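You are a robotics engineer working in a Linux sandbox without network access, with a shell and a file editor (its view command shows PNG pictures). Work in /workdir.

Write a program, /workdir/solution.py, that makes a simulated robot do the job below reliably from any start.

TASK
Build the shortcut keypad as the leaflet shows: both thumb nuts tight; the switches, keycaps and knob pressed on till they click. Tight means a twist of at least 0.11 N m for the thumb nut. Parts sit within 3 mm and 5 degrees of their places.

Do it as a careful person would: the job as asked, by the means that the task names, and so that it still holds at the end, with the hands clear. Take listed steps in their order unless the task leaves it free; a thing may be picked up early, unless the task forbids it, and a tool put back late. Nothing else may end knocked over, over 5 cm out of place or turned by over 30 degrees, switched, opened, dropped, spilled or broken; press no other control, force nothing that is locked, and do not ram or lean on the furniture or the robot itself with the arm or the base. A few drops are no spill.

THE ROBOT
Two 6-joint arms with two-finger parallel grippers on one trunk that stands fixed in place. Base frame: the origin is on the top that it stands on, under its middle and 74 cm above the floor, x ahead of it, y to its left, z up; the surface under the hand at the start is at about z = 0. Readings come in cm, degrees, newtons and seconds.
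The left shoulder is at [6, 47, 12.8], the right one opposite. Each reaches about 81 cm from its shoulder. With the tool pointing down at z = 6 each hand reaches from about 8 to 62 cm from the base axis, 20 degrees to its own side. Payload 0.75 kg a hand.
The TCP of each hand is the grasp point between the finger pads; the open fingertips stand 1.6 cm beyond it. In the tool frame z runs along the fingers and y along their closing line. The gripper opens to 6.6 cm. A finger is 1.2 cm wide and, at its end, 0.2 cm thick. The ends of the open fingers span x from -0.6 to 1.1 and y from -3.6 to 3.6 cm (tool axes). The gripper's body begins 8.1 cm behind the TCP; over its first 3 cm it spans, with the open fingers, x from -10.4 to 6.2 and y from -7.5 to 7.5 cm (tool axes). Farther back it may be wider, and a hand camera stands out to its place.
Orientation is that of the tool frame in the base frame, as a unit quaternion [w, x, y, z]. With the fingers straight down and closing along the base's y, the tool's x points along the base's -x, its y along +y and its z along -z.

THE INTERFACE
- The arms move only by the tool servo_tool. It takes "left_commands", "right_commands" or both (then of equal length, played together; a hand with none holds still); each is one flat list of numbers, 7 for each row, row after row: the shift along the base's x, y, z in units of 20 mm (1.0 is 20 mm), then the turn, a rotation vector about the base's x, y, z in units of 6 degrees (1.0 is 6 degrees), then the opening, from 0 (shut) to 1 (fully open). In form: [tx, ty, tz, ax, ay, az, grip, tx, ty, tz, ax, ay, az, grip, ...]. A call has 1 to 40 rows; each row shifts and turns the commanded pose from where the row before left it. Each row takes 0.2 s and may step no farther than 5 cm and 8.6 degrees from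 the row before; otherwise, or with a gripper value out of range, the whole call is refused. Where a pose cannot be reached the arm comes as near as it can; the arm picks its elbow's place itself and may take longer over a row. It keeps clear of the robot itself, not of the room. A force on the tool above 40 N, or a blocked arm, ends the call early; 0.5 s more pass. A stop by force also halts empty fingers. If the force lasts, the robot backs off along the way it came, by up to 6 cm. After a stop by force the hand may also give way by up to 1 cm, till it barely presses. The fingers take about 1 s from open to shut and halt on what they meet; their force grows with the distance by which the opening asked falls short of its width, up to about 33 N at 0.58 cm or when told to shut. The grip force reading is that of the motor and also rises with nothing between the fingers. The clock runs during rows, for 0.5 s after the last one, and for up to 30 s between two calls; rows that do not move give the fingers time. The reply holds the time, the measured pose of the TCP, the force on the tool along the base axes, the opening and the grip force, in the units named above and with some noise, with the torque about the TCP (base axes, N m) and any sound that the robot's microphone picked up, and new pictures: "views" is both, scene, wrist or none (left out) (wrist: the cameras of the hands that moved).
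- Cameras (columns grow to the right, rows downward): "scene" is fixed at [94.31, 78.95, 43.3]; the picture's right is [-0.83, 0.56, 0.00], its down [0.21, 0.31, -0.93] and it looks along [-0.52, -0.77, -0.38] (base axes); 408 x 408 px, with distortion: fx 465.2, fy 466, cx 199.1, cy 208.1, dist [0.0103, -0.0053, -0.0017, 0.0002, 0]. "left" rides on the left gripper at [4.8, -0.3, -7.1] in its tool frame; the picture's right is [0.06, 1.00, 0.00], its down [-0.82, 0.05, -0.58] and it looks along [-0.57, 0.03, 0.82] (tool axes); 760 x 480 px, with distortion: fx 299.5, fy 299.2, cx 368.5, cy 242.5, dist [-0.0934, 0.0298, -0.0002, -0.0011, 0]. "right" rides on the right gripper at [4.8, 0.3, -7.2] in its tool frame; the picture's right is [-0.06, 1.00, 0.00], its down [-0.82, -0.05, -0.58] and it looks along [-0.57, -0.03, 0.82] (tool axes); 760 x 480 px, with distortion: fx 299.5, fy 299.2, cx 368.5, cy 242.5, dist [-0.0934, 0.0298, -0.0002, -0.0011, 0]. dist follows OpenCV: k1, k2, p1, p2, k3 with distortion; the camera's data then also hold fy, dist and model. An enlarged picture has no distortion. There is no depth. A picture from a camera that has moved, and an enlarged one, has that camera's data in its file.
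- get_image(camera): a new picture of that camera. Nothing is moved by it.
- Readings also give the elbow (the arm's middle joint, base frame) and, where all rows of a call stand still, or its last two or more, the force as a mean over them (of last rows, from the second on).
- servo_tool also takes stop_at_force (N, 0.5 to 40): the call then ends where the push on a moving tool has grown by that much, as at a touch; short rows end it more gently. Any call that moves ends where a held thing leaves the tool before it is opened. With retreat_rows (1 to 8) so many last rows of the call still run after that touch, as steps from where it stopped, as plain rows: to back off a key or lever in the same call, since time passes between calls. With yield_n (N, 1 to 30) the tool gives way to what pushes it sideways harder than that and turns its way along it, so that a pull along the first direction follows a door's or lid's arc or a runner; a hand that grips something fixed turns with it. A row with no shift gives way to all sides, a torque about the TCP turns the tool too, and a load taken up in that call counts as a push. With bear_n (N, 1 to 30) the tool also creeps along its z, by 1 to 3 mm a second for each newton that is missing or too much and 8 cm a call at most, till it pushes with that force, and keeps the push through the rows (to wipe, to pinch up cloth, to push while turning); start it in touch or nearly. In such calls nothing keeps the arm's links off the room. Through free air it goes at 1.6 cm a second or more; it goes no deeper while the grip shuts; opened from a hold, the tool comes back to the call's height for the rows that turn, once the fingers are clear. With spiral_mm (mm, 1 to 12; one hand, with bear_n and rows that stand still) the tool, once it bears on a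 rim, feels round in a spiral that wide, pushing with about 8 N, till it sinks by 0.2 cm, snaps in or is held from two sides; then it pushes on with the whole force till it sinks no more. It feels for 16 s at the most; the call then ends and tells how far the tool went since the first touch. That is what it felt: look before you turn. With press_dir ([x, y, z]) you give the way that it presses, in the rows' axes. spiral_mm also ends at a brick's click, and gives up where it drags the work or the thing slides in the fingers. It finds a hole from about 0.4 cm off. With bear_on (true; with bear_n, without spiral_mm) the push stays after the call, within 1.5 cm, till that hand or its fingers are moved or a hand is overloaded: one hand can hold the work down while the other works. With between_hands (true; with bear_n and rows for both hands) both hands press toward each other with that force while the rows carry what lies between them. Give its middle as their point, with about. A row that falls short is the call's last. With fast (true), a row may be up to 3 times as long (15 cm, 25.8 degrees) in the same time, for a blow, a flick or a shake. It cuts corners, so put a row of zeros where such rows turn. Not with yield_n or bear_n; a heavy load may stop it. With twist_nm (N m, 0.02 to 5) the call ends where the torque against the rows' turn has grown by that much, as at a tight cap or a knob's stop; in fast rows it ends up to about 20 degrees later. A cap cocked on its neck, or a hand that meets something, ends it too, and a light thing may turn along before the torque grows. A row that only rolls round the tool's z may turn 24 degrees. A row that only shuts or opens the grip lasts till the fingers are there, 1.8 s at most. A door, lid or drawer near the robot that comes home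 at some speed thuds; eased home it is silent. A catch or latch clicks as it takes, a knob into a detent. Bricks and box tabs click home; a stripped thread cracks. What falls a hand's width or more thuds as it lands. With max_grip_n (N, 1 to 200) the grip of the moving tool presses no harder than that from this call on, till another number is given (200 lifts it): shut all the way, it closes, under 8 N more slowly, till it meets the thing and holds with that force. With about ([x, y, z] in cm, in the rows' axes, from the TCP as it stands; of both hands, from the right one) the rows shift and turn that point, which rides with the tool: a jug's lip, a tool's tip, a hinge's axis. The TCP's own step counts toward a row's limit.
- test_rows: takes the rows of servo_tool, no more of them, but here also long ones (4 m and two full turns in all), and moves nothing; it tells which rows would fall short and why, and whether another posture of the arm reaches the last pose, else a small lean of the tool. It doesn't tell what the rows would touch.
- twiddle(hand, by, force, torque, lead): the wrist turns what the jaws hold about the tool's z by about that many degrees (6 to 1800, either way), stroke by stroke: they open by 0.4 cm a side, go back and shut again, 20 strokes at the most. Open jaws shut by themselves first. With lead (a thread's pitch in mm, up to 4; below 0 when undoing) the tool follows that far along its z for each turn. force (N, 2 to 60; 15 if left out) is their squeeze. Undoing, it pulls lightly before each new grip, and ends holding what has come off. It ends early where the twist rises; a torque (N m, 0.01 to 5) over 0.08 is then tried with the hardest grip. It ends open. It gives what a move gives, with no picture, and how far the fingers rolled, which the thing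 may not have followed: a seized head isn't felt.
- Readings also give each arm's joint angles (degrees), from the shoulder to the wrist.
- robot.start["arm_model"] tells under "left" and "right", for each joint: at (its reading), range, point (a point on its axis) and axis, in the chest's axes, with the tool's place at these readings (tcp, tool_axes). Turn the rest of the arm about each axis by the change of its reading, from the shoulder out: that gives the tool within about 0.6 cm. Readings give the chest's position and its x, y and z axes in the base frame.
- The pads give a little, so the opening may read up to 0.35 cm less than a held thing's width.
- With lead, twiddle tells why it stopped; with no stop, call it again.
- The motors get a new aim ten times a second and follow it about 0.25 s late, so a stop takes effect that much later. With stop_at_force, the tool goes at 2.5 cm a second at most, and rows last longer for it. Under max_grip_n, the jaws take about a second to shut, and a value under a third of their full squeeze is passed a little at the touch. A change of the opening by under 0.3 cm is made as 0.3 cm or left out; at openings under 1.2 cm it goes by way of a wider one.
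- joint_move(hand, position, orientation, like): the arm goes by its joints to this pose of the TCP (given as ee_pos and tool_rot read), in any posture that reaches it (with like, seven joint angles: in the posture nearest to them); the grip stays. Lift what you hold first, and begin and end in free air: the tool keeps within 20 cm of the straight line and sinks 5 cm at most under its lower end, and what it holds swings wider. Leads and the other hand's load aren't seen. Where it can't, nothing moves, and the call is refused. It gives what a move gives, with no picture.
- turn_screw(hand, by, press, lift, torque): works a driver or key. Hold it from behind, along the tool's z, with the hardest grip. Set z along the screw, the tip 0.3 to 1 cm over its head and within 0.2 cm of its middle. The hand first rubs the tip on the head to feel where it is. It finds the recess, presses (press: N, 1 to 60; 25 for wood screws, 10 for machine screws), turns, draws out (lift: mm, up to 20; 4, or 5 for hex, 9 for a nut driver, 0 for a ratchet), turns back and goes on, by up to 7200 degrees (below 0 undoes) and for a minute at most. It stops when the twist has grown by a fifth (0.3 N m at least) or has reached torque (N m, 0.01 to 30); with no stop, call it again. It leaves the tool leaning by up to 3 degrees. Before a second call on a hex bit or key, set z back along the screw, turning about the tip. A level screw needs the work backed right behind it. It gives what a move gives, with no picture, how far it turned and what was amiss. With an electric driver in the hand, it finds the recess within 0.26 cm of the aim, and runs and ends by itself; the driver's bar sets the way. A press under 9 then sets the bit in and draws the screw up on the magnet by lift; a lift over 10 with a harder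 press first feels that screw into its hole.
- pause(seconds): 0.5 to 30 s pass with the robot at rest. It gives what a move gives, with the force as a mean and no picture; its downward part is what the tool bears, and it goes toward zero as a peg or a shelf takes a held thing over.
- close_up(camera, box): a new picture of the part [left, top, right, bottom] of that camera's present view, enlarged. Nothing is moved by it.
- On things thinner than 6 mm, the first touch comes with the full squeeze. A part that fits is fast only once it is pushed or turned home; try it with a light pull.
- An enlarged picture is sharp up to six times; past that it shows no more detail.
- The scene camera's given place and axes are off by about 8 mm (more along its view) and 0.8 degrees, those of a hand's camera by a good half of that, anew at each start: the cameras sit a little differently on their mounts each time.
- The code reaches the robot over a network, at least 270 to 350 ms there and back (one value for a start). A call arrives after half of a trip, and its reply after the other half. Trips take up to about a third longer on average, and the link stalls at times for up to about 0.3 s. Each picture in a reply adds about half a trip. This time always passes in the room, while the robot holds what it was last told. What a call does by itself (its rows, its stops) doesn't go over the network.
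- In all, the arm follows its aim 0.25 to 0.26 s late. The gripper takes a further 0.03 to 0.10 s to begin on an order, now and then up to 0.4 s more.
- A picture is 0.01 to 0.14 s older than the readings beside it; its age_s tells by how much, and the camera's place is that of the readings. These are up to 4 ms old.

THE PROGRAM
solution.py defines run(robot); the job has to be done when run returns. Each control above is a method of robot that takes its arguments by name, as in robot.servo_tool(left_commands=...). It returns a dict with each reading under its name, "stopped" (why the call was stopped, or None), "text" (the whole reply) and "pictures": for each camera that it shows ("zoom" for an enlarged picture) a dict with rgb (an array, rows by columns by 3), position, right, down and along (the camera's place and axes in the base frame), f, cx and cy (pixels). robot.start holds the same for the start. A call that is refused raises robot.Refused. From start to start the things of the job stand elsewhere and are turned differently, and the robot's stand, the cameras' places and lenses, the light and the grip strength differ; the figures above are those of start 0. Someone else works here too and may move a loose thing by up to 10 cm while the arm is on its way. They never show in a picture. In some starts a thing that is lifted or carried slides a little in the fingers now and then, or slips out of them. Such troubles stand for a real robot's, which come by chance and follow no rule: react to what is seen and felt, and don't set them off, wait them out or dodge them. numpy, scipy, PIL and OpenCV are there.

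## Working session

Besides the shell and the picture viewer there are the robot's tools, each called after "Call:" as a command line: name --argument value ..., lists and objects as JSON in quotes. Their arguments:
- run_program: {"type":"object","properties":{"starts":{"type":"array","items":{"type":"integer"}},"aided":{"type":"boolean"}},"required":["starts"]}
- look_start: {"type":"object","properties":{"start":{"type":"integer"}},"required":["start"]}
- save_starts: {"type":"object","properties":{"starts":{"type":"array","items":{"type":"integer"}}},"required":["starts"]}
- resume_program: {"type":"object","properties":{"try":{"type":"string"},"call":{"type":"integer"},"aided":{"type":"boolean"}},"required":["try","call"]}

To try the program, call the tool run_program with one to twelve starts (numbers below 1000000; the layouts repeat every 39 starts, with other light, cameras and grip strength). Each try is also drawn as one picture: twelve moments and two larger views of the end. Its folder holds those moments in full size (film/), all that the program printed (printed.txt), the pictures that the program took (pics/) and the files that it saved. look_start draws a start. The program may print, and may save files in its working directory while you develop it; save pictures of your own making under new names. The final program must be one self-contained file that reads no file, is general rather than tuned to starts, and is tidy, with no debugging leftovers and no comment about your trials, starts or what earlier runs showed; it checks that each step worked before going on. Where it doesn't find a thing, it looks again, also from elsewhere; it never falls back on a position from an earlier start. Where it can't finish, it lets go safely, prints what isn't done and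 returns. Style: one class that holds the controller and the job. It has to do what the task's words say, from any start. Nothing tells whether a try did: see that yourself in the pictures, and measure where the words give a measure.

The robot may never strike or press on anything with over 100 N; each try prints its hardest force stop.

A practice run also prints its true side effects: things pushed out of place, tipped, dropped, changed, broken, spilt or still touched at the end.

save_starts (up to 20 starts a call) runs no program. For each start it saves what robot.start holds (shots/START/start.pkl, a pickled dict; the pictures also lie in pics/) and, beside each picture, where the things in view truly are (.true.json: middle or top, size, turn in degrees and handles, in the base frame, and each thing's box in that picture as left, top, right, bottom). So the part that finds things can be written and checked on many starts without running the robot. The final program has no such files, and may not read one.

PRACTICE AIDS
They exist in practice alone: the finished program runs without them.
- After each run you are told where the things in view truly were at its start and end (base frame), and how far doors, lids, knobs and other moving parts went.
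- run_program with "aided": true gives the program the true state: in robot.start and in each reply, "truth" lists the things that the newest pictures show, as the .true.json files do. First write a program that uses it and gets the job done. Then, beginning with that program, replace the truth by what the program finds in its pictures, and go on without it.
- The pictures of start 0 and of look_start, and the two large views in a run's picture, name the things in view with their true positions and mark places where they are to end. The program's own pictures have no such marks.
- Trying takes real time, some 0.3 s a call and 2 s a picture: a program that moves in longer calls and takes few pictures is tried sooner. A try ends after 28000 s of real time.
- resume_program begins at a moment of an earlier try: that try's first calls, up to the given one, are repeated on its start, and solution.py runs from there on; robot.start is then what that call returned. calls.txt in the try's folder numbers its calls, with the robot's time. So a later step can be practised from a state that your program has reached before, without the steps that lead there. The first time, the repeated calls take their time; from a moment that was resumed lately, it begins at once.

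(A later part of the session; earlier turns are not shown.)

```bash
cd /workdir; cat src/d_layout.py src/e_control.py
```

```text
# ---------------------------------------------------------------- room on the bench (for one pose or arrays of them)

REACH = 59.3
HAND_BALLS = np.array([(0.3, 3.4, 1.3, 0.5), (0.3, -3.4, 1.3, 0.5), (0, 3.5, -4, 2.5), (0, -3.5, -4, 2.5), (0, 5.5, -10, 2.5),
                       (0, -5.5, -10, 2.5), (-8, 0, -10, 3.2), (4.5, 0, -9.5, 2.8), (0, 0, -HAND_LENGTH, 4)])
BENCH_TURNS = np.arange(-90, 46, 7.5)
CASE_RIM = np.array([(x, y, 0) for x in np.linspace(-10.2, 10.2, 13) for y in (-2.7, 2.7)])


def spread_out(frames, points):
    return points @ np.swapaxes(frames[..., :3, :3], -1, -2) + frames[..., None, :3, 3]


def off_leaflet(leaflet, points):
    """How far points lie outside the leaflet, whose frame is at the left end of its front edge."""
    x, y, z = np.moveaxis(carry(inv(leaflet), points), -1, 0)
    outside = np.stack([np.abs(x + 21) - 21, np.maximum(0.454 * z - 0.891 * y, np.maximum(z - 26.5, y - 19.3))])
    return norm(np.maximum(outside, 0), axis=0) + np.minimum(outside.max(0), 0)


def off_tray(tray, points):
    outside = np.abs(carry(inv(tray), points)[..., :2]) - (10.8, 9.8)
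    return norm(np.maximum(outside, 0), axis=-1) + np.minimum(outside.max(-1), 0) - 1.2


def leeway(shoulder, leaflet, tools):
    """What an arm has to spare at these tool poses: the least of its reach, its wrist's roll and its gap to the leaflet."""
    balls = spread_out(tools, HAND_BALLS[:, :3])
    wrist = balls[..., -1, :] - shoulder
    waist, rise, _ = arm_angles(wrist)
    outward = UPPER_ARM[0] * np.cos(rise) + UPPER_ARM[2] * np.sin(rise)
    elbow = np.stack([outward * np.cos(waist), outward * np.sin(waist),
                      UPPER_ARM[2] * np.cos(rise) - UPPER_ARM[0] * np.sin(rise)], -1)
    links = shoulder + np.concatenate([np.linspace(0.6 * elbow, elbow, 3, axis=-2), np.linspace(elbow, wrist, 6, axis=-2)], -2)
    roll = wrap(np.degrees(np.arctan2(-tools[..., 0, 1], tools[..., 1, 1]) - waist))
    gap = np.minimum(off_leaflet(leaflet, links).min(-1) - 3.5, (off_leaflet(leaflet, balls) - HAND_BALLS[:, 3]).min(-1))
    return np.min([REACH - norm(wrist, axis=-1), (ROLL_LIMIT - np.abs(roll)) / 3, 1.5 * gap], 0)


def bench_grid(leaflet):
    """Places for the case, in rows along the leaflet's front edge."""
    along, across = np.arange(-48.0, 26), np.arange(-36, 16, 0.5)
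    places = np.tile([flat(yaw=angle) for angle in BENCH_TURNS], (len(along), len(across), 1, 1, 1))
    places[..., 0, 3], places[..., 1, 3] = along[:, None, None], across[:, None]
    return leaflet @ places


def travel_costs(tolls, fees, start):
    """For each hold and each cell of a grid: the least sum of tolls for the cells passed and fees for the holds taken."""
    costs = np.full(tolls.shape, np.inf)
    while True:
        resting = costs.min(0)
        resting[start] = 0
        better = np.minimum(resting + fees, minimum_filter(costs, (1, 3, 3, 3), mode='nearest') + tolls)
        if (better == costs).all():
            return costs
        costs = better


def first_leg(costs, fees, start, goal):
    """Traces the cheapest way back from a goal. Gives its first hold and the cells passed with that."""
    resting, cells, hold = costs.min(0), [goal], None
    while cells[-1] != start:
        here = cells[-1]
        if hold is None or costs[hold][here] >= resting[here] + fees[hold][here]:
            hold, cells = np.argmin([layer[here] for layer in costs]), [here]
        near = np.clip(np.add(here, list(product((-1, 0, 1), repeat=3))), 0, np.array(resting.shape) - 1)
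        cells.append(tuple(near[np.argmin(costs[hold][tuple(near.T)] + 0.02 * norm(near - start, axis=1))]))
    return hold, tuple(np.transpose(cells[::-1]))


# ---------------------------------------------------------------- the controller and the job

PLAY = np.radians([0.17, 0.95, 0.35, 0.17, 0.2, 0.17])
SCATTER = np.r_[[0.04] * 3, np.radians([0.2] * 3)]
SETBACKS = (LookupError, RuntimeError)
LAYING, KEYING = 0, 3  # stages of the work; the two between them are the nuts
LONG_TILTS, SMALL_TILTS = (15, 25), (0, 12, 25)
CARRY_HEIGHT, LOOKOUT_HEIGHT = 6.0, 15.0
THREAD_START, NUT_PITCH, FREE_RUN = 2.93, 0.1, 1850
SEAT_TWIST, SNUG_TWIST = 0.13, 0.23  # N m as read, with the wrist's own friction
PROBES = [(0, 0), *circle(0.26, 0, sides=6)[[0, 3, 1, 4, 2, 5], :2], *circle(0.5, 0, sides=8)[[0, 3, 6, 1, 4, 7, 2, 5], :2]]
NUDGES = np.vstack([np.outer((KEY_PITCH, -KEY_PITCH), np.eye(6)[0]),
                    np.random.default_rng(0).normal(size=(22, 6)) * (0.5, 0.3, 0.5, 0.03, 0.04, 0.02)])


def part_spec(title, width, pinch, seat, hover, probe=None, blocked=None, top=None, rest=TRAY_FLOOR, period=90):
    """How a part is handled.

    The fingers close on width, with their tips at pinch over its underside. Its underside waits at hover over the
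    bench, is lowered to probe, stays above blocked if it has missed, and ends at seat. A part that clicks is
    pressed at top. It lies at rest on its tray, and looks the same again when turned by period (0 if round).
    """
    return Record(**locals())


PARTS = dict(
    case=part_spec('case', 5.38, 0.7, 0, 0, rest=0, period=360),
    weight=part_spec('brass weight', 1.6, 0.45, 0.42, 1.3, period=180),
    board=part_spec('board', 4.26, -0.5, 1.6, 3.6, 2.55, 2.88, rest=1.32, period=360),
    plate=part_spec('switch plate', 5.39, -0.4, 1.8, 3.6, 2.55, 2.88, rest=1.2, period=360),
    nut=part_spec('thumb nut', 2.44, 0.3, PLATE_TOP, 3.6, 2.6, 3.08, period=0),
    switch=part_spec('key switch', 1.56, 0.55, 1.82, 2.65, 1.8, 2.16, top=1.5),
    knob=part_spec('knob', 2.38, 0.35, 2.6, 3.8, 3.0, 3.28, top=1.7, period=0),
    **{colour: part_spec(f'{colour} keycap', 1.77, 0.25, 2.98, 3.7, 2.85, 3.23, top=1.17) for colour in KEYS})
STEPS = [('weight', 0, 0), ('board', 0, 0), ('plate', 0, 0), *(('nut', x, y) for x, y in STUDS),
         *(('switch', x, 0) for x in KEYS.values()), *((colour, x, 0) for colour, x in KEYS.items()), ('knob', DIAL, 0)]


def alone(name):
    return [(SHAPES[name], np.eye(4))]


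def is_part(view, name, found):
    """Whether a fit shows this part. A switch and a nut are both dark, but only the switch has a red middle."""
    if found.share < 0.6 or found.count < (45 if PARTS[name].period > 90 else 10):
        return False
    if name in ('switch', 'nut'):
        middle = project(view, carry(found.pose, oblong(0.4, 0.4, 1.3)))
        return (lookup(paint_map(view, 'red'), middle[None]).mean() > 0.3) == (name == 'switch')
    return name == 'plate' or painted(view, found.samples, (found.samples.at - 3 * found.samples.normal)[:, None]).mean() > 0.55


class KeypadBuilder:
    def __init__(self, robot):
        self.robot, self.reply = robot, robot.start
        self.arms = {name: self.new_arm(name) for name in ('left', 'right')}
        self.left, self.right = self.arms.values()
        self.leaflet = flat(34, 21, 0, 90)  # a cautious stand-in till the leaflet has been seen
        self.case, self.case_lost, self.stage = None, False, None
        self.stray, self.stray_seen, self.clicked = None, False, False
        self.mounted, self.started, self.probes, self.shunned = [], {}, None, []

    # ------------------------------------------------------------ readings

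    def new_arm(self, name):
        shoulder = np.add(self.reply['chest position'], self.reply['arm_model'][name]['point'][1])
        arm = Record(name=name, shoulder=shoulder, side=np.sign(shoulder[1]), grip=1.0, twist=np.zeros(3), lift=0.0,
                     seen_from=None, load=None, tray=None, parked=False,
                     play=np.r_[PLAY, np.zeros(6)], doubt=np.diag(np.r_[PLAY / 3, np.radians([0.1] * 6), [0] * 6] ** 2))
        self.forget_aim(arm, 0.2)
        view = view_of(self.reply['pictures'][name])
        arm.camera = Record(lens=view.lens, dist=view.dist, size=view.size)
        arm.eye = self.find_fingers(view, inv(view.pose) @ self.read(arm), self.opening(arm))
        return arm

    def call(self, control, **arguments):
        try:
            reply = getattr(self.robot, control)(**arguments)
        except self.robot.Refused as refusal:
            for arm in self.arms.values():
                self.forget_aim(arm)
            raise RuntimeError(f'a call was refused ({refusal})') from refusal
        self.clicked |= any(sound in str(reply.get('heard')) for sound in ('snap', 'click'))
        self.reply = {**self.reply, **reply}
        return self.reply

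    def read(self, arm):
        w, x, y, z = self.reply[arm.name + '_tool_rot']
        return pose(self.reply[arm.name + '_ee_pos'], Rotation.from_quat([x, y, z, w]).as_matrix())

    def opening(self, arm):
        return self.reply[arm.name + '_opening']

    @staticmethod
    def heading(arm, frame):
        x, y, _ = frame[:3, 3] - arm.shoulder
        return np.degrees(np.arctan2(y, x))

    def corrected(self, arm, frame, sense=1):
        """Where the tool truly is at a reading (or, with sense -1, what is read at a true pose)."""
        twist = flat(yaw=self.heading(arm, frame))[:3, :3] @ arm.twist
        return pose(frame[:3, 3] + sense * arm.lift * UP, turn(sense * twist) @ frame[:3, :3])

    def tool(self, arm):
        return self.corrected(arm, self.read(arm))

    # ------------------------------------------------------------ moving

    def forget_aim(self, arm, shift=0.6):
        """The commanded pose is only known to lie near the reading; the next moves tell where."""
        arm.aim = self.read(arm)
        arm.doubt[12:], arm.doubt[:, 12:] = 0, 0
        arm.doubt[12:, 12:] = np.diag(np.r_[[shift] * 3, np.radians([1.0] * 3)] ** 2)

    def waypoints(self, arm, start, goal, pace):
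        """Poses along the straight line, easing in and out, rolling the way that the wrist allows."""
        ends = []
        for frame in (start, goal):
            tilt = righting(-frame[:3, 2])
            heading = self.heading(arm, frame)
            ends.append(np.r_[frame[:3, 3], tilt, heading + wrap(yaw_of(turn(tilt) @ frame[:3, :3] @ DOWN) - heading)])
        change = ends[1] - ends[0]
        angle = np.hypot(np.degrees(norm(change[3:6])), change[6])
        count = int(max(norm(change[:3]) / pace, angle / 7, 2 * norm(change[:3]) ** 0.5 - 1.5)) + 1
        speed = np.minimum(np.minimum(np.arange(1, count + 3), np.arange(count + 2, 0, -1)) ** 1.5, 4)
        states = ends[0] + (np.cumsum(speed) / speed.sum())[:, None] * change
        return [pose(state[:3], turn(-state[3:6]) @ facing(state[6])) for state in states]

    def send(self, arm, aims):
        """Plays a list of commanded poses, splitting steps that are too long."""
        rows = []
        for aim in aims:
            shift, twist = aim[:3, 3] - arm.aim[:3, 3], np.degrees(turn_of(aim[:3, :3] @ arm.aim[:3, :3].T))
            count = int(max(norm(shift) / 4.9, norm(twist) / 8.5)) + 1
            rows += [[*(shift / 2 / count), *(twist / 6 / count), arm.grip]] * count
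            arm.aim = aim
        for first in range(0, len(rows), 40):
            if self.play_rows(arm, rows[first:first + 40]):
                self.forget_aim(arm)
                raise RuntimeError(f"the {arm.name} hand was stopped ({self.reply['stopped']})")
            if arm.load and not self.is_holding(arm):
                self.forget_aim(arm)
                raise RuntimeError(f'the {PARTS[arm.load.name].title} slipped out of the fingers')

    def play_rows(self, arm, rows, **options):
        arm.parked = False
        return self.call('servo_tool', **{arm.name + '_commands': np.ravel(rows).tolist()}, **options)['stopped']

    def is_holding(self, arm):
        return abs(self.opening(arm) - PARTS[arm.load.name].width + 0.1) < 0.42

    def move(self, arm, *goals, pace=2.5, touching=False):
        """Moves the tool through these true poses, leading each joint by the play that its friction causes."""
        start = self.read(arm)
        first = joints = joints_for(arm.shoulder, start)
        sense, aims = np.zeros(6), []
        for goal in goals:
            goal = self.corrected(arm, goal, -1)
            for waypoint in self.waypoints(arm, start, goal, pace):
                wanted = joints_for(arm.shoulder, waypoint)
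                sense = np.where(np.abs(wanted - joints) > 2e-5, np.sign(wanted - joints), sense)
                joints = wanted
                aims.append(chain(arm.shoulder, joints + sense * arm.play[:6] - arm.play[6:])[0])
            start = goal
        eased = aims[-1] if touching else chain(arm.shoulder, joints - arm.play[6:])[0]
        self.send(arm, aims + aims[-1:] * 2 + [eased])
        miss = between(start, self.read(arm))
        if touching:
            return
        if norm(miss[:3]) > 3 or norm(miss[3:]) > 0.12:
            self.forget_aim(arm)
        else:
            self.learn_play(arm, first, sense, aims[-1])

    def travel(self, arm, goal, height):
        """Moves to a pose, crossing with the fingertips at least so high."""
        start = self.tool(arm)
        ends = [raised(frame, max(height - carry(frame, UP * FINGERTIP)[2], 0)) for frame in (start, goal)]
        if norm((goal - start)[:2, 3]) < 1 and norm(between(start, goal)[3:]) < 0.1:
            ends = []
        self.move(arm, *(frame for frame, end in zip(ends, (start, goal)) if frame[2, 3] > end[2, 3] + 0.3), goal)

    def roll(self, arm, angle, step, lead=0.0, **options):
        """Turns the tool about its own axis, clockwise from above, sinking by lead for each turn. Gives the angle made."""
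        count, axis, wrist = int(np.ceil(abs(angle) / step)), arm.aim[:3, 2], arm.name + '_joint angles'
        before = self.reply[wrist][-1]
        row = [*(axis * lead * angle / 720 / count), *(axis * angle / 6 / count), arm.grip]
        stopped = self.play_rows(arm, [row] * count, **options)
        made = arm.side * (before - self.reply[wrist][-1])
        arm.aim = arm.aim @ flat(0, 0, lead * angle / 360, angle)
        if stopped:
            self.forget_aim(arm, 0.3)
        return made

    def learn_play(self, arm, before, sense, aim):
        """A Kalman filter on each joint's play and droop, and on the error of the commanded pose as reckoned."""
        tool = self.read(arm)
        joints = joints_for(arm.shoulder, tool)
        travel = np.degrees(norm((joints - before)[1:5]))
        drift = np.radians([0.003, 0.015, 0.008, 0.003, 0.003, 0.003, 0.008, 0.025, 0.02, 0.02, 0.02, 0.015])
        arm.doubt[:12, :12] += np.diag(drift ** 2) * (1 + travel)
        per_pose = inv(chain(arm.shoulder, joints)[1])
        moved = (sense != 0) & ((np.abs(joints - before) > np.radians(0.08)) | (PLAY < np.radians(0.25)))
        slopes = np.c_[-np.diag(sense), np.eye(6), per_pose[:, :3], per_pose[:, 3:] @ tool[:3, :3]][moved]
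        surprise = (joints - joints_for(arm.shoulder, aim))[moved] - slopes[:, :12] @ arm.play
        noise = (per_pose * SCATTER ** 2 @ per_pose.T + np.eye(6) * np.radians(0.07) ** 2)[np.ix_(moved, moved)]
        gain = arm.doubt @ slopes.T @ inv(slopes @ arm.doubt @ slopes.T + noise)
        change = gain @ surprise
        arm.doubt -= gain @ slopes @ arm.doubt
        arm.play += change[:12]
        arm.play[:6] = np.clip(arm.play[:6], PLAY / 3, PLAY * 2)
        arm.aim = pose(arm.aim[:3, 3] + change[12:15], arm.aim[:3, :3] @ turn(change[15:]))

    def settle(self, arm, goal, tolerance=0.1, tries=6, span=1.0, height=0.15):
        """Moves till the readings put the tool, and what reaches span from it, at the goal.

        The arm scatters by about half a millimetre, so a fine tolerance is met by trying again, ever more leniently.
        """
        for attempt in range(tries + 1):
            tool = self.tool(arm)
            miss = goal[:3, :3].T @ (carry(tool, UP * FINGERTIP) - carry(goal, UP * FINGERTIP))
            twist = turn_of(tool[:3, :3] @ goal[:3, :3].T)
            shift = goal[:3, :3] @ miss
            worst = max(np.hypot(norm(shift[:2]), 1.5 * span * twist[2]) / tolerance, abs(shift[2]) / height, norm(twist) / 0.02)
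            if worst < 1 + (attempt / tries) ** 2:
                return True
            if attempt < tries:
                kept = twist * (1, 1, 0) * min(1, 0.007 / (norm(twist[:2]) + 1e-9)) * (norm(shift) < 1.5)
                self.move(arm, pose(goal[:3, 3], turn(kept) @ goal[:3, :3]), pace=1.5)
        return False

    def set_opening(self, arm, width):
        arm.grip = float(np.clip(width / FULL_OPENING, 0, 1))
        self.send(arm, [arm.aim] * 2)

    def park(self, arm):
        if not arm.parked:
            self.travel(arm, pinching((42, 36 * arm.side, LOOKOUT_HEIGHT), 0), LOOKOUT_HEIGHT - 2)
            arm.parked = True

    def make_way_for(self, arm):
        self.park(self.left if arm is self.right else self.right)

    def spare(self, arm, tools):
        return leeway(arm.shoulder, self.leaflet, tools)

    # ------------------------------------------------------------ seeing

    @staticmethod
    def find_fingers(view, guess, opening):
        """The tool's pose in its camera's frame, from the fingers' outlines."""
        spread, fingers, fits = np.array([0.5, 0.5, 0.7, 0.4, 0.4, 0.4]), jaws(np.eye(4), opening), []
        for farther in np.arange(-3, 4) * 0.06:
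            start = pose(guess[:3, 3] * (1 + farther), guess[:3, :3])
            rough = fit(view, fingers, start, spread, search=36, reaches=(16, 12, 8, 5), prior=guess)
            fits.append(fit(view, fingers, rough.pose, spread, reaches=(5, 3, 2), prior=guess))
        return max(fits, key=lambda found: found.share).pose

    def look(self, arm, around=None, width=None):
        """A picture from a hand's camera, enlarged to a field so many cm wide around a point if one is given."""
        if around is None:
            view = view_of(self.call('get_image', camera=arm.name)['pictures'][arm.name])
        else:
            whole, size = arm.camera, arm.camera.size
            point = carry(arm.eye @ inv(self.tool(arm)), [around])
            half = size / 2 * np.clip(width * whole.lens[0, 0] / point[0, 2] / size[0], 0.2, 0.9)
            middle = np.clip(project(whole, point)[0], half, size - half)
            box = [int(value) for value in (*(middle - half), *(middle + half))]
            view = view_of(self.call('close_up', camera=arm.name, box=box)['pictures']['zoom'])
        view.arm, view.reading = arm, self.read(arm)
        view.blockers = jaws(arm.eye, self.opening(arm))
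        view.pose = self.corrected(arm, view.reading) @ inv(arm.eye)
        return view

    def level(self, view, group, guess, slack=1.0, others=()):
        """Fits a large thing that lies flat, and corrects the hand's tilt and height by it."""
        arm = view.arm
        doubt = 3.0
        if arm.seen_from is not None:
            change = between(arm.seen_from, view.reading)
            tilted = np.degrees(norm(arm.seen_from[:3, 2] - view.reading[:3, 2]))
            doubt = min(doubt, 0.3 + 0.03 * norm(change[:3]) + 0.05 * tilted + 0.3 * abs(change[5]))
        found = self.locate(view, group, guess, np.array([slack, slack, 0.25 * doubt, doubt, doubt, 4 * slack]), others, 24)
        found.levelled = found.share > 0.55 and found.count > 40
        if found.levelled:
            tool = self.corrected(arm, view.reading)
            twist = turn(righting(found.place[:3, 2])) @ tool[:3, :3] @ view.reading[:3, :3].T
            arm.twist = flat(yaw=-self.heading(arm, tool))[:3, :3] @ turn_of(twist)
            arm.lift += guess[2, 3] - (self.corrected(arm, view.reading) @ inv(arm.eye) @ found.pose)[2, 3]
            arm.seen_from = view.reading
            view.pose = self.corrected(arm, view.reading) @ inv(arm.eye)
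            found.place = view.pose @ found.pose
        return found

    @staticmethod
    def locate(view, group, guess, spread, others=(), restarts=0):
        """Fits a group near its guessed place in the room, starting anew nearby while much of it is unconfirmed."""
        to_camera = inv(view.pose)
        start = to_camera @ guess
        search = np.clip(2 * max(spread[:3]) * view.lens[0, 0] / norm(start[:3, 3]), 6, 120)
        reaches = [reach for reach in (30, 20, 12, 8) if reach < 0.7 * search] + [5, 3, 2.5, 2]
        others = view.blockers + [(shape, to_camera @ place) for shape, place in others]
        found = fit(view, group, start, np.array(spread), others, search, reaches)
        for nudge in NUDGES[:restarts]:
            if 0.3 < found.share < 0.92:
                wider = np.maximum(spread, (1, 1, 0.5, 2, 2, 4))
                other = fit(view, group, stepped(found.pose, nudge), wider, others, 0, (8, 5, 3, 2.5, 2), start)
                found = other if other.count > 1.04 * found.count and other.share > found.share else found
        found.place = view.pose @ found.pose
        return found
```

```bash
cd /workdir; sed -n 1,340p src/f_job.py
```

```text
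    # ------------------------------------------------------------ finding things

    def body(self):
        """The case with the long part that lies uppermost in it, covered here and there by the small parts."""
        layers = [(SHAPES[name] if name in ('board', 'plate') else hiding(SHAPES[name]), flat(x, y, PARTS[name].seat))
                  for name, x, y in self.mounted]
        return alone('case') + layers[:3][-1:] + layers[3:]

    def placed(self, group):
        return [(shape, self.case @ at) for shape, at in group]

    def fittings(self):
        """The small parts that are mounted, as they stand in the room."""
        return self.placed(self.body()[2:])

    def lookouts(self, arm, target, yaw):
        """Up to four poses from which a hand's camera sees all round a point, the first looking toward about yaw."""
        poses = []
        for aside in (0, -35, 35, -70, 70, -110, 110, -145, 145, 180):
            options = [pinching(carry(flat(*target[:2], 0, yaw + aside), (-back, 0, LOOKOUT_HEIGHT)), yaw + aside, tilt)
                       for back, tilt in ((3, 20), (8, 20), (8, 0), (13, 0), (19, 0), (25, 0))]
            poses += [option for option in options if self.spare(arm, option) > 1.5][:1]
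        return poses[:4]

    def best_match(self, view, group, spots, spread):
        """Of some scanned spots, the place where the picture confirms most of a large thing, or None."""
        fits = [self.locate(view, group, spot, spread, restarts=10) for spot in spots[:5]]
        found = max(fits, key=lambda found: found.share ** 2 * found.count, default=None)
        sure = found and found.count > 60 and found.share > (0.6 if found.count > 180 else 0.72) and max(found.doubt[:2]) < 0.5
        return levelled(found.place, 0) if sure else None

    def spot_large(self, view, group, near, radius):
        """Scans a picture for a large thing on the bench and levels the hand by it. Gives its place, or None."""
        spots = scan(view, group, near[:3, 3], radius, np.arange(-60, 61, 6) + yaw_of(near), 1.0)
        spots = [spot for spot in spots if off_leaflet(self.leaflet, spot[:3, 3]) > 0 or self.left.tray is None]
        place = self.best_match(view, group, spots, (1.5, 1.5, 0.7, 3, 3, 6))
        if place is not None:
            found = self.level(view, group, place, 1.5)
            return levelled(found.place, 0) if found.levelled else None
        return None

    def find_large(self, arm, title, group, near, yaw):
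        self.make_way_for(arm)
        arm.grip = 1.0
        for lookout in self.lookouts(arm, near[:3, 3], yaw):
            self.travel(arm, lookout, LOOKOUT_HEIGHT)
            place = self.spot_large(self.look(arm), group, near, 22)
            if place is not None:
                return place
        raise LookupError(f'the {title} is nowhere to be seen')

    def find_case(self):
        arm = min(self.arms.values(), key=lambda arm: norm(arm.shoulder - self.case[:3, 3]))
        self.case = self.find_large(arm, 'case', self.body(), self.case, -70 * arm.side)
        self.case_lost = False

    def find_leaflet(self):
        for x, y in ((36, 17), (36, 27), (33, 20)):
            self.travel(self.left, pinching((x, y, LOOKOUT_HEIGHT + 2), 0, 28), LOOKOUT_HEIGHT)
            view = self.look(self.left)
            self.level(view, alone('tray'), self.left.tray)
            spots = scan(view, alone('leaflet'), (x - 6, y, 0), 16, np.arange(60, 121, 5), 1.0)
            place = self.best_match(view, alone('leaflet'), spots, (1, 1, 0.1, 0.7, 0.7, 3))
            if place is not None:
                return place
        raise LookupError('the leaflet is nowhere to be seen')

    def square_up(self, arm):
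        """Corrects a hand's heading by how far its tray seems to shift when the hand moves."""
        start = self.tool(arm)
        self.move(arm, pose(flat(yaw=self.heading(arm, start))[:3, 0] * -14) @ start)
        found = self.level(self.look(arm), alone('tray'), arm.tray, 1.0)
        way, slip = (self.tool(arm) - start)[:3, 3], (found.place - arm.tray)[:3, 3]
        angle = np.cross(way, slip)[2] / (way @ way)
        if found.levelled and abs(angle) < 0.15 and abs(way @ slip) < 0.06 * (way @ way):
            arm.twist[2] += angle
            arm.tray = levelled(self.tool(arm) @ inv(arm.eye) @ found.pose, 0)

    def survey(self):
        """Finds the trays, the leaflet and the case: roughly with the fixed camera, then well with the hands."""
        scene = view_of(self.robot.start['pictures']['scene'])

        def roughly(name, y):
            spots = scan(scene, alone(name), (48, y, 0), 24, np.arange(42, 139, 6), 1.0)
            return spots[0] if spots else flat(48, y, 0, 90)

        self.case = roughly('case', 0)
        for arm in (self.right, self.left):
            arm.tray = self.find_large(arm, 'tray', alone('tray'), roughly('tray', 28 * arm.side), 90 * arm.side)
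            self.square_up(arm)
        self.leaflet = self.find_leaflet()
        self.find_case()

    def is_on_case(self, point):
        return (np.abs(carry(inv(self.case), point)[:2]) < (10.2, 2.7)).all()

    def rest_height(self, name, point):
        """How high a loose part's underside lies at a point: on a tray, on the case or on the bench."""
        if self.is_on_case(point):
            return PLATE_TOP if len(self.mounted) >= 3 else PARTS[name].seat
        return PARTS[name].rest if any(off_tray(arm.tray, point) < 0 for arm in self.arms.values()) else 0.0

    def spot_part(self, view, name, near, radius):
        """Scans a picture for a loose part. Of several alike, gives the nearest to the point scanned about."""
        part, places = PARTS[name], []
        long, reference = part.period > 90, yaw_of(view.arm.tray)
        yaws = reference + (np.arange(-60, 61, 5) if long else (-30, 0, 30) if part.period else np.zeros(1))
        hidden = self.placed(self.body()) if near[2] < 1.5 and not long else self.fittings()
        for spot in scan(view, alone(name), near, radius, yaws, 0.6 if long else 0.35):
            spread = (0.6, 0.6, 0.3, 1, 1, 3 if long else 15 if part.period else 0.01)
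            found = self.locate(view, alone(name), spot, spread, hidden)
            if is_part(view, name, found) and off_leaflet(self.leaflet, found.place[:3, 3]) > 1:
                height = self.rest_height(name, found.place[:3, 3])
                eye, seen = view.pose[:3, 3], found.place[:3, 3]
                yaw = reference + wrap(yaw_of(found.place) - reference, part.period or 1e-9)
                place = flat(*(eye + (seen - eye) * (height - eye[2]) / (seen - eye)[2]), yaw)
                rank = norm(place[:2, 3] - near[:2]) if name in ('switch', 'nut') else -found.share * found.count
                if all(norm((self.case @ flat(x, y) - place)[:2, 3]) > 1.6 for other, x, y in self.mounted if other == name):
                    places.append((rank, place))
        return min(places, key=lambda option: option[0])[1] if places else None

    def find_part(self, arm, name):
        """Looks for a loose part where the last one was lost, if one was, and on and about the hand's tray."""
        self.make_way_for(arm)
        if self.stray_seen:
            self.stray_seen = False
            return self.stray
        arm.grip, searches = 1.0, []
        if self.stray is not None:
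            searches = [(self.stray[:3, 3], lookout) for lookout in self.lookouts(arm, self.stray[:3, 3], 90 * arm.side)[:3]]
        searches += [(None, lookout) for lookout in self.lookouts(arm, arm.tray[:3, 3], 90 * arm.side)]
        self.stray = None
        for stray, lookout in searches:
            self.travel(arm, lookout, LOOKOUT_HEIGHT - 4)
            view = self.look(arm)
            if stray is None:
                found = self.level(view, alone('tray'), arm.tray, 1.5)
                place = levelled(found.place, 0) if found.levelled else self.spot_large(view, alone('tray'), arm.tray, 14)
                arm.tray = arm.tray if place is None else place
            middles = [(*arm.tray[:2, 3], PARTS[name].rest)] if stray is None else [
                (*stray[:2], height) for height in (self.rest_height(name, self.case[:3, 3]), 0.2)]
            for middle in middles:
                place = self.spot_part(view, name, np.array(middle), 22 if stray is None else 15)
                if place is not None:
                    return place
        raise LookupError(f'no loose {PARTS[name].title} is to be seen')

    def inspect(self, arm, name, place, slack, view=None):
        """Measures a part near its expected place, with an enlarged picture if it is small."""
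        part, view = PARTS[name], view or self.look(arm)
        swing = 0.01 if not part.period else 3 if part.period > 90 else 6
        found = self.locate(view, alone(name), place, (slack, slack, 0.3, 1, 1, swing), self.fittings())
        if part.period <= 90 and found.share > 0.5:
            view = self.look(arm, found.place[:3, 3], 7.5)
            found = self.locate(view, alone(name), found.place, (0.1, 0.1, 0.3, 0.7, 0.7, swing / 2), self.fittings())
        if found.share < 0.5:
            raise LookupError(f'the {part.title} is not where it was expected')
        return found.place

    def refit_load(self, view, slack):
        """Finds the held part between the fingers, where it may have slid or swung."""
        arm, load = view.arm, view.arm.load
        part = PARTS[load.name]
        spread = np.array([slack, 0.05, slack, 1, 12 * slack, 1 if part.period else 0.01])
        guess = arm.eye @ load.at
        search = 2 * slack * view.lens[0, 0] / norm(guess[:3, 3])
        found = fit(view, alone(load.name), guess, spread, view.blockers, search, (12, 8, 5, 3, 2.5, 2))
        if found.share > 0.45:
            load.at = inv(arm.eye) @ found.pose
        return found.share > 0.45

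    def check_load(self, view, slack):
        if not (self.refit_load(view, slack) or self.refit_load(view, 0.7)):
            raise RuntimeError(f'the {PARTS[view.arm.load.name].title} sits askew in the fingers')

    def check_load_closely(self, arm):
        self.check_load(self.look(arm, carry(self.tool(arm) @ arm.load.at, UP * 0.7), 7.5), 0.3)

    def sight(self, arm, slack, extra=()):
        """Measures the case, and the held part above it."""
        if arm.load and not PARTS[arm.load.name].period:
            self.check_load_closely(arm)
        view = self.look(arm)
        if arm.load:
            if PARTS[arm.load.name].period:
                self.check_load(view, 0.15)
            view.blockers.append((SHAPES[arm.load.name], arm.eye @ arm.load.at))
        for allowed in (slack, 2.0):
            found = self.level(view, self.body() + list(extra), self.case, allowed)
            if found.share > 0.55 and found.count > 25:
                self.case = levelled(found.place, 0)
                return view
        self.case_lost = True
        raise LookupError('the case is not where it was expected')

    # ------------------------------------------------------------ bringing the case within reach

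    def best_tilt(self, arm, places, points, yaw, tilts):
        """The most that an arm has to spare at all of some points on the case, with any one of some tilts."""
        return np.max([np.min([self.spare(arm, places @ pinching(point, yaw, tilt)) for point in points], 0).clip(None, 3.5)
                       - 0.03 * (tilt - tilts[0]) for tilt in tilts], 0)

    def spare_round(self, arm, places, stud, yaws):
        """What an upright hand has to spare over a stud while it faces each of these ways."""
        spots = np.broadcast_to(np.eye(4), places.shape).copy()
        spots[..., :3, 3] = (places @ flat(*stud, 2.8))[..., :3, 3]
        return np.array([self.spare(arm, spots @ pinching((0, 0, 0), yaw, 0, ROLL_AXIS)) for yaw in yaws])

    def nut_options(self, places, stud):
        """(spare, the hand that turns the nut, x): with an x, the left hand passes the nut on by way of the plate there."""
        def placing(arm, point, tilt):
            return self.spare(arm, places @ pinching((*point, PLATE_TOP + 2), 0, tilt)) + 0.5

        strokes = {name: minimum_filter1d(self.spare_round(arm, places, stud, range(0, 360, 30)), 6, axis=0, mode='wrap').max(0)
                   for name, arm in self.arms.items()}
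        direct = placing(self.left, stud, SMALL_TILTS[-1])
        options = [(np.minimum(strokes[name], direct).clip(None, 3.5) - 0.1 * (arm is self.right), arm, None)
                   for name, arm in self.arms.items()]
        for x in (3.0, 0.6, -1.8, -4.2):
            passed = [placing(self.left, (x, 0), SMALL_TILTS[-1]), placing(self.right, (x, 0), 0), placing(self.right, stud, 0)]
            options.append((np.min([strokes['right'], *passed], 0).clip(None, 3.5) - 0.5, self.right, x))
        return options

    def comfort(self, places, stage):
        """What the arms have to spare for a stage of the work, with the case at these places."""
        if stage == LAYING:
            return self.best_tilt(self.right, places, ((0, 0, 1), (0, -4, 5), (0, 4, 5)), 180, LONG_TILTS)
        if stage < KEYING:
            return np.max([option[0] for option in self.nut_options(places, STUDS[stage - 1])], 0)
        points = ((KEYS['red'], 0, 2.5), (KEYS['red'] - 1, 0, CARRY_HEIGHT), (DIAL, 0, 3))
        return np.minimum(self.best_tilt(self.left, places, points, 0, SMALL_TILTS[:2]),
                          self.best_tilt(self.left, places, points, 0, SMALL_TILTS[2:]))

    def gaps(self, places):
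        """How far the case stays from the leaflet and the end of the work area, and from the trays."""
        rim = spread_out(places, CASE_RIM)
        bounds = np.minimum(off_leaflet(self.leaflet, rim), self.left.tray[1, 3] + 11 - rim[..., 1])
        return bounds.min(-1), np.min([off_tray(arm.tray, rim).min(-1) for arm in self.arms.values()], 0)

    def case_grips(self, stage):
        """(arm, x, grasp) for the ways to hold the case. Once it is screwed together the left hand may lift it by its middle."""
        holds = [(arm, x, tilt) for arm in self.arms.values() for x, tilt in ((2.5, 18), (4.5, 18), (6.5, 20), (8, 25))]
        holds += [(self.left, 0, 20)] * (stage == KEYING)
        return [(arm, x, pinching((arm.side * x, 0, PARTS['case'].pinch), 90 - 90 * arm.side, tilt)) for arm, x, tilt in holds]

    def route(self, stage, least):
        """The first leg of the way to where the case suits a stage best, or None if it gains too little comfort there.

        A leg is an arm, its grasp, the places that the case passes, and how high it is held.
        """
        places, holds = bench_grid(self.leaflet), self.case_grips(stage)
        bounds, trays = self.gaps(places)
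        apart = norm(places[..., :2, 3] - self.case[:2, 3], axis=-1) + 10 * norm(places[..., :2, 0] - self.case[:2, 0], axis=-1)
        start = np.unravel_index(apart.argmin(), apart.shape)
        aloft, reach = trays < min(0.7, trays[start]), np.full((len(holds), *apart.shape), -np.inf)
        for layer, (arm, x, grasp) in zip(reach, holds):
            free = (bounds >= min(0.7, bounds[start])) & (~aloft | (x == 0))
            layer[free] = self.spare(arm, places[free] @ grasp)
        skew, gap = np.abs(BENCH_TURNS).clip(None, 45), np.minimum(bounds, trays)
        cramp = sum(np.clip(2.5 - room, 0, 2.5) ** 2 for room in (bounds, trays, reach)) - 0.3 * trays.clip(None, 0)
        barred = np.where(reach > -0.5, 0, np.inf)
        fees = barred + 60 * np.maximum(1.2 - reach, 0) + np.reshape([25 + x for _, x, _ in holds], (-1, 1, 1, 1))
        costs = travel_costs(barred + 1 + skew / 15 + cramp, fees, start)
        cells = np.argwhere(np.isfinite(costs.min(0)) & (gap > 1) & (apart > apart[start]))
        price = (costs.min(0) + 40 * np.maximum(2 - gap, 0) ** 2 + skew)[tuple(cells.T)]
        for later in range(stage, KEYING + 1):
            lack = np.maximum(3 - self.comfort(places[tuple(cells.T)], later), 0)
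            price += 100 * lack ** 2 if later == stage else np.minimum(12 * lack ** 2, 40)
            order = np.argsort(price)[:2000]
            cells, price = cells[order], price[order]
        if not len(cells) or self.comfort(places[tuple(cells[0])], stage) < least:
            return None
        hold, way = first_leg(costs, fees, start, tuple(cells[0]))
        arm, _, grasp = holds[hold]
        return arm, grasp, places[way], 3.5 if aloft[way].any() else 0.3

    def bring_case(self, stage):
        """Moves the case till the arms can do this stage of the work on it with ease."""
        enough = 0.5 if stage == self.stage else 2.2
        for _ in range(5):
            now = self.comfort(self.case, stage)
            leg = self.route(stage, now + 0.7) if now < enough else None
            if leg is None:
                break
            self.shift_case(*leg)
        if self.comfort(self.case, stage) < -0.5:
            raise RuntimeError('there is no room to work on the case')
        self.stage = stage

    def shift_case(self, arm, grasp, way, height):
        """Slides or carries the case along a way."""
        self.make_way_for(arm)
        arm.grip, expected = 1.0, self.case
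        for above in (8, 4):
            self.travel(arm, raised(self.case, above) @ grasp, 8)
            self.sight(arm, 1.0)
        if norm(between(expected, self.case)[:3]) > 2.5:
            return
        self.settle(arm, raised(self.case, 2.2) @ grasp, 0.2, height=0.4)
        self.settle(arm, self.case @ grasp, 0.2, 3, height=0.25)
        self.clasp(arm, 'case', self.case)
        self.settle(arm, raised(self.case, height) @ inv(arm.load.at), 0.4, 3, height=0.5)
        for last in way[::-1][:-1:6][::-1]:
            self.move(arm, raised(last, height) @ inv(arm.load.at), pace=1.5)
            self.case = levelled(self.tool(arm) @ arm.load.at, 0)
        self.settle(arm, raised(last, 0.2) @ inv(arm.load.at), 0.3, 2, height=0.5)
        self.move(arm, raised(last, -0.1) @ inv(arm.load.at), pace=1, touching=True)
        self.case = levelled(self.tool(arm) @ arm.load.at, 0)
        self.release(arm, 6)
        self.sight(arm, 1.0)

    # ------------------------------------------------------------ taking and leaving parts

    def finger_room(self, tool, width):
        """How far the opened fingertips stay from the trays' rims, and from the case or from what stands on it."""
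        tips = carry(tool, [(x, side * (width / 2 + 0.8), FINGERTIP) for x in (-0.15, 0.8) for side in (-1, 1)])
        gaps = [np.abs(off_tray(arm.tray, tips) + 0.3).min() - 0.4 for arm in self.arms.values()]
        local = carry(inv(self.case), tips)
        if local[:, 2].min() < PLATE_TOP:
            return min(*gaps, (np.abs(local[:, :2]) - (10.2, 2.7)).max(1).min() - 0.7)
        standing = [*STUDS, (DIAL, 0), *((x, y) for _, x, y in self.mounted[3:])]
        others = [spot for spot in standing if norm(local.mean(0)[:2] - spot) > 1]
        return norm(local[:, None, :2] - others, axis=2).min() - 1.2

    def choose_grasp(self, arm, name, place, seats):
        """A part's place, turned as its symmetry allows, and the tool's pose in it that suits that place and its seats."""
        part, options = PARTS[name], []
        long = part.period > 90
        ways = [(180, tilt) for tilt in LONG_TILTS] if long else [(0, tilt) for tilt in SMALL_TILTS] + [(180, 0)]
        for (yaw, tilt), angle in product(ways, range(0, 360, 360 if long else part.period or 30)):
            turned = place @ flat(yaw=angle)
            dip = 0 if long else 0.4 * np.sin(np.radians(tilt))
            grasp = pinching(UP * max(part.pinch + dip, 0.2 - place[2, 3]), yaw, tilt)
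            spare = min(self.spare(arm, frame @ grasp) for frame in (turned, raised(turned, 5), *seats))
            outward = arm.side * (carry(turned @ grasp, (-10.4, 0, -8.1))[1] - arm.tray[1, 3]) - 13
            merit = min(spare, 3) + 4 * min(spare, 0) - 0.03 * tilt - 0.1 * (yaw > 0) - 0.6 * (angle > 0) - 0.1 * max(outward, 0)
            if not long:
                merit += 6 * min(self.finger_room(turned @ grasp, part.width) - 0.3, 0)
                merit -= 4 * sum(abs(wrap(yaw_of(turned) - blocked, 180)) < 20 for blocked in self.shunned)
            options.append((merit, turned, grasp))
```

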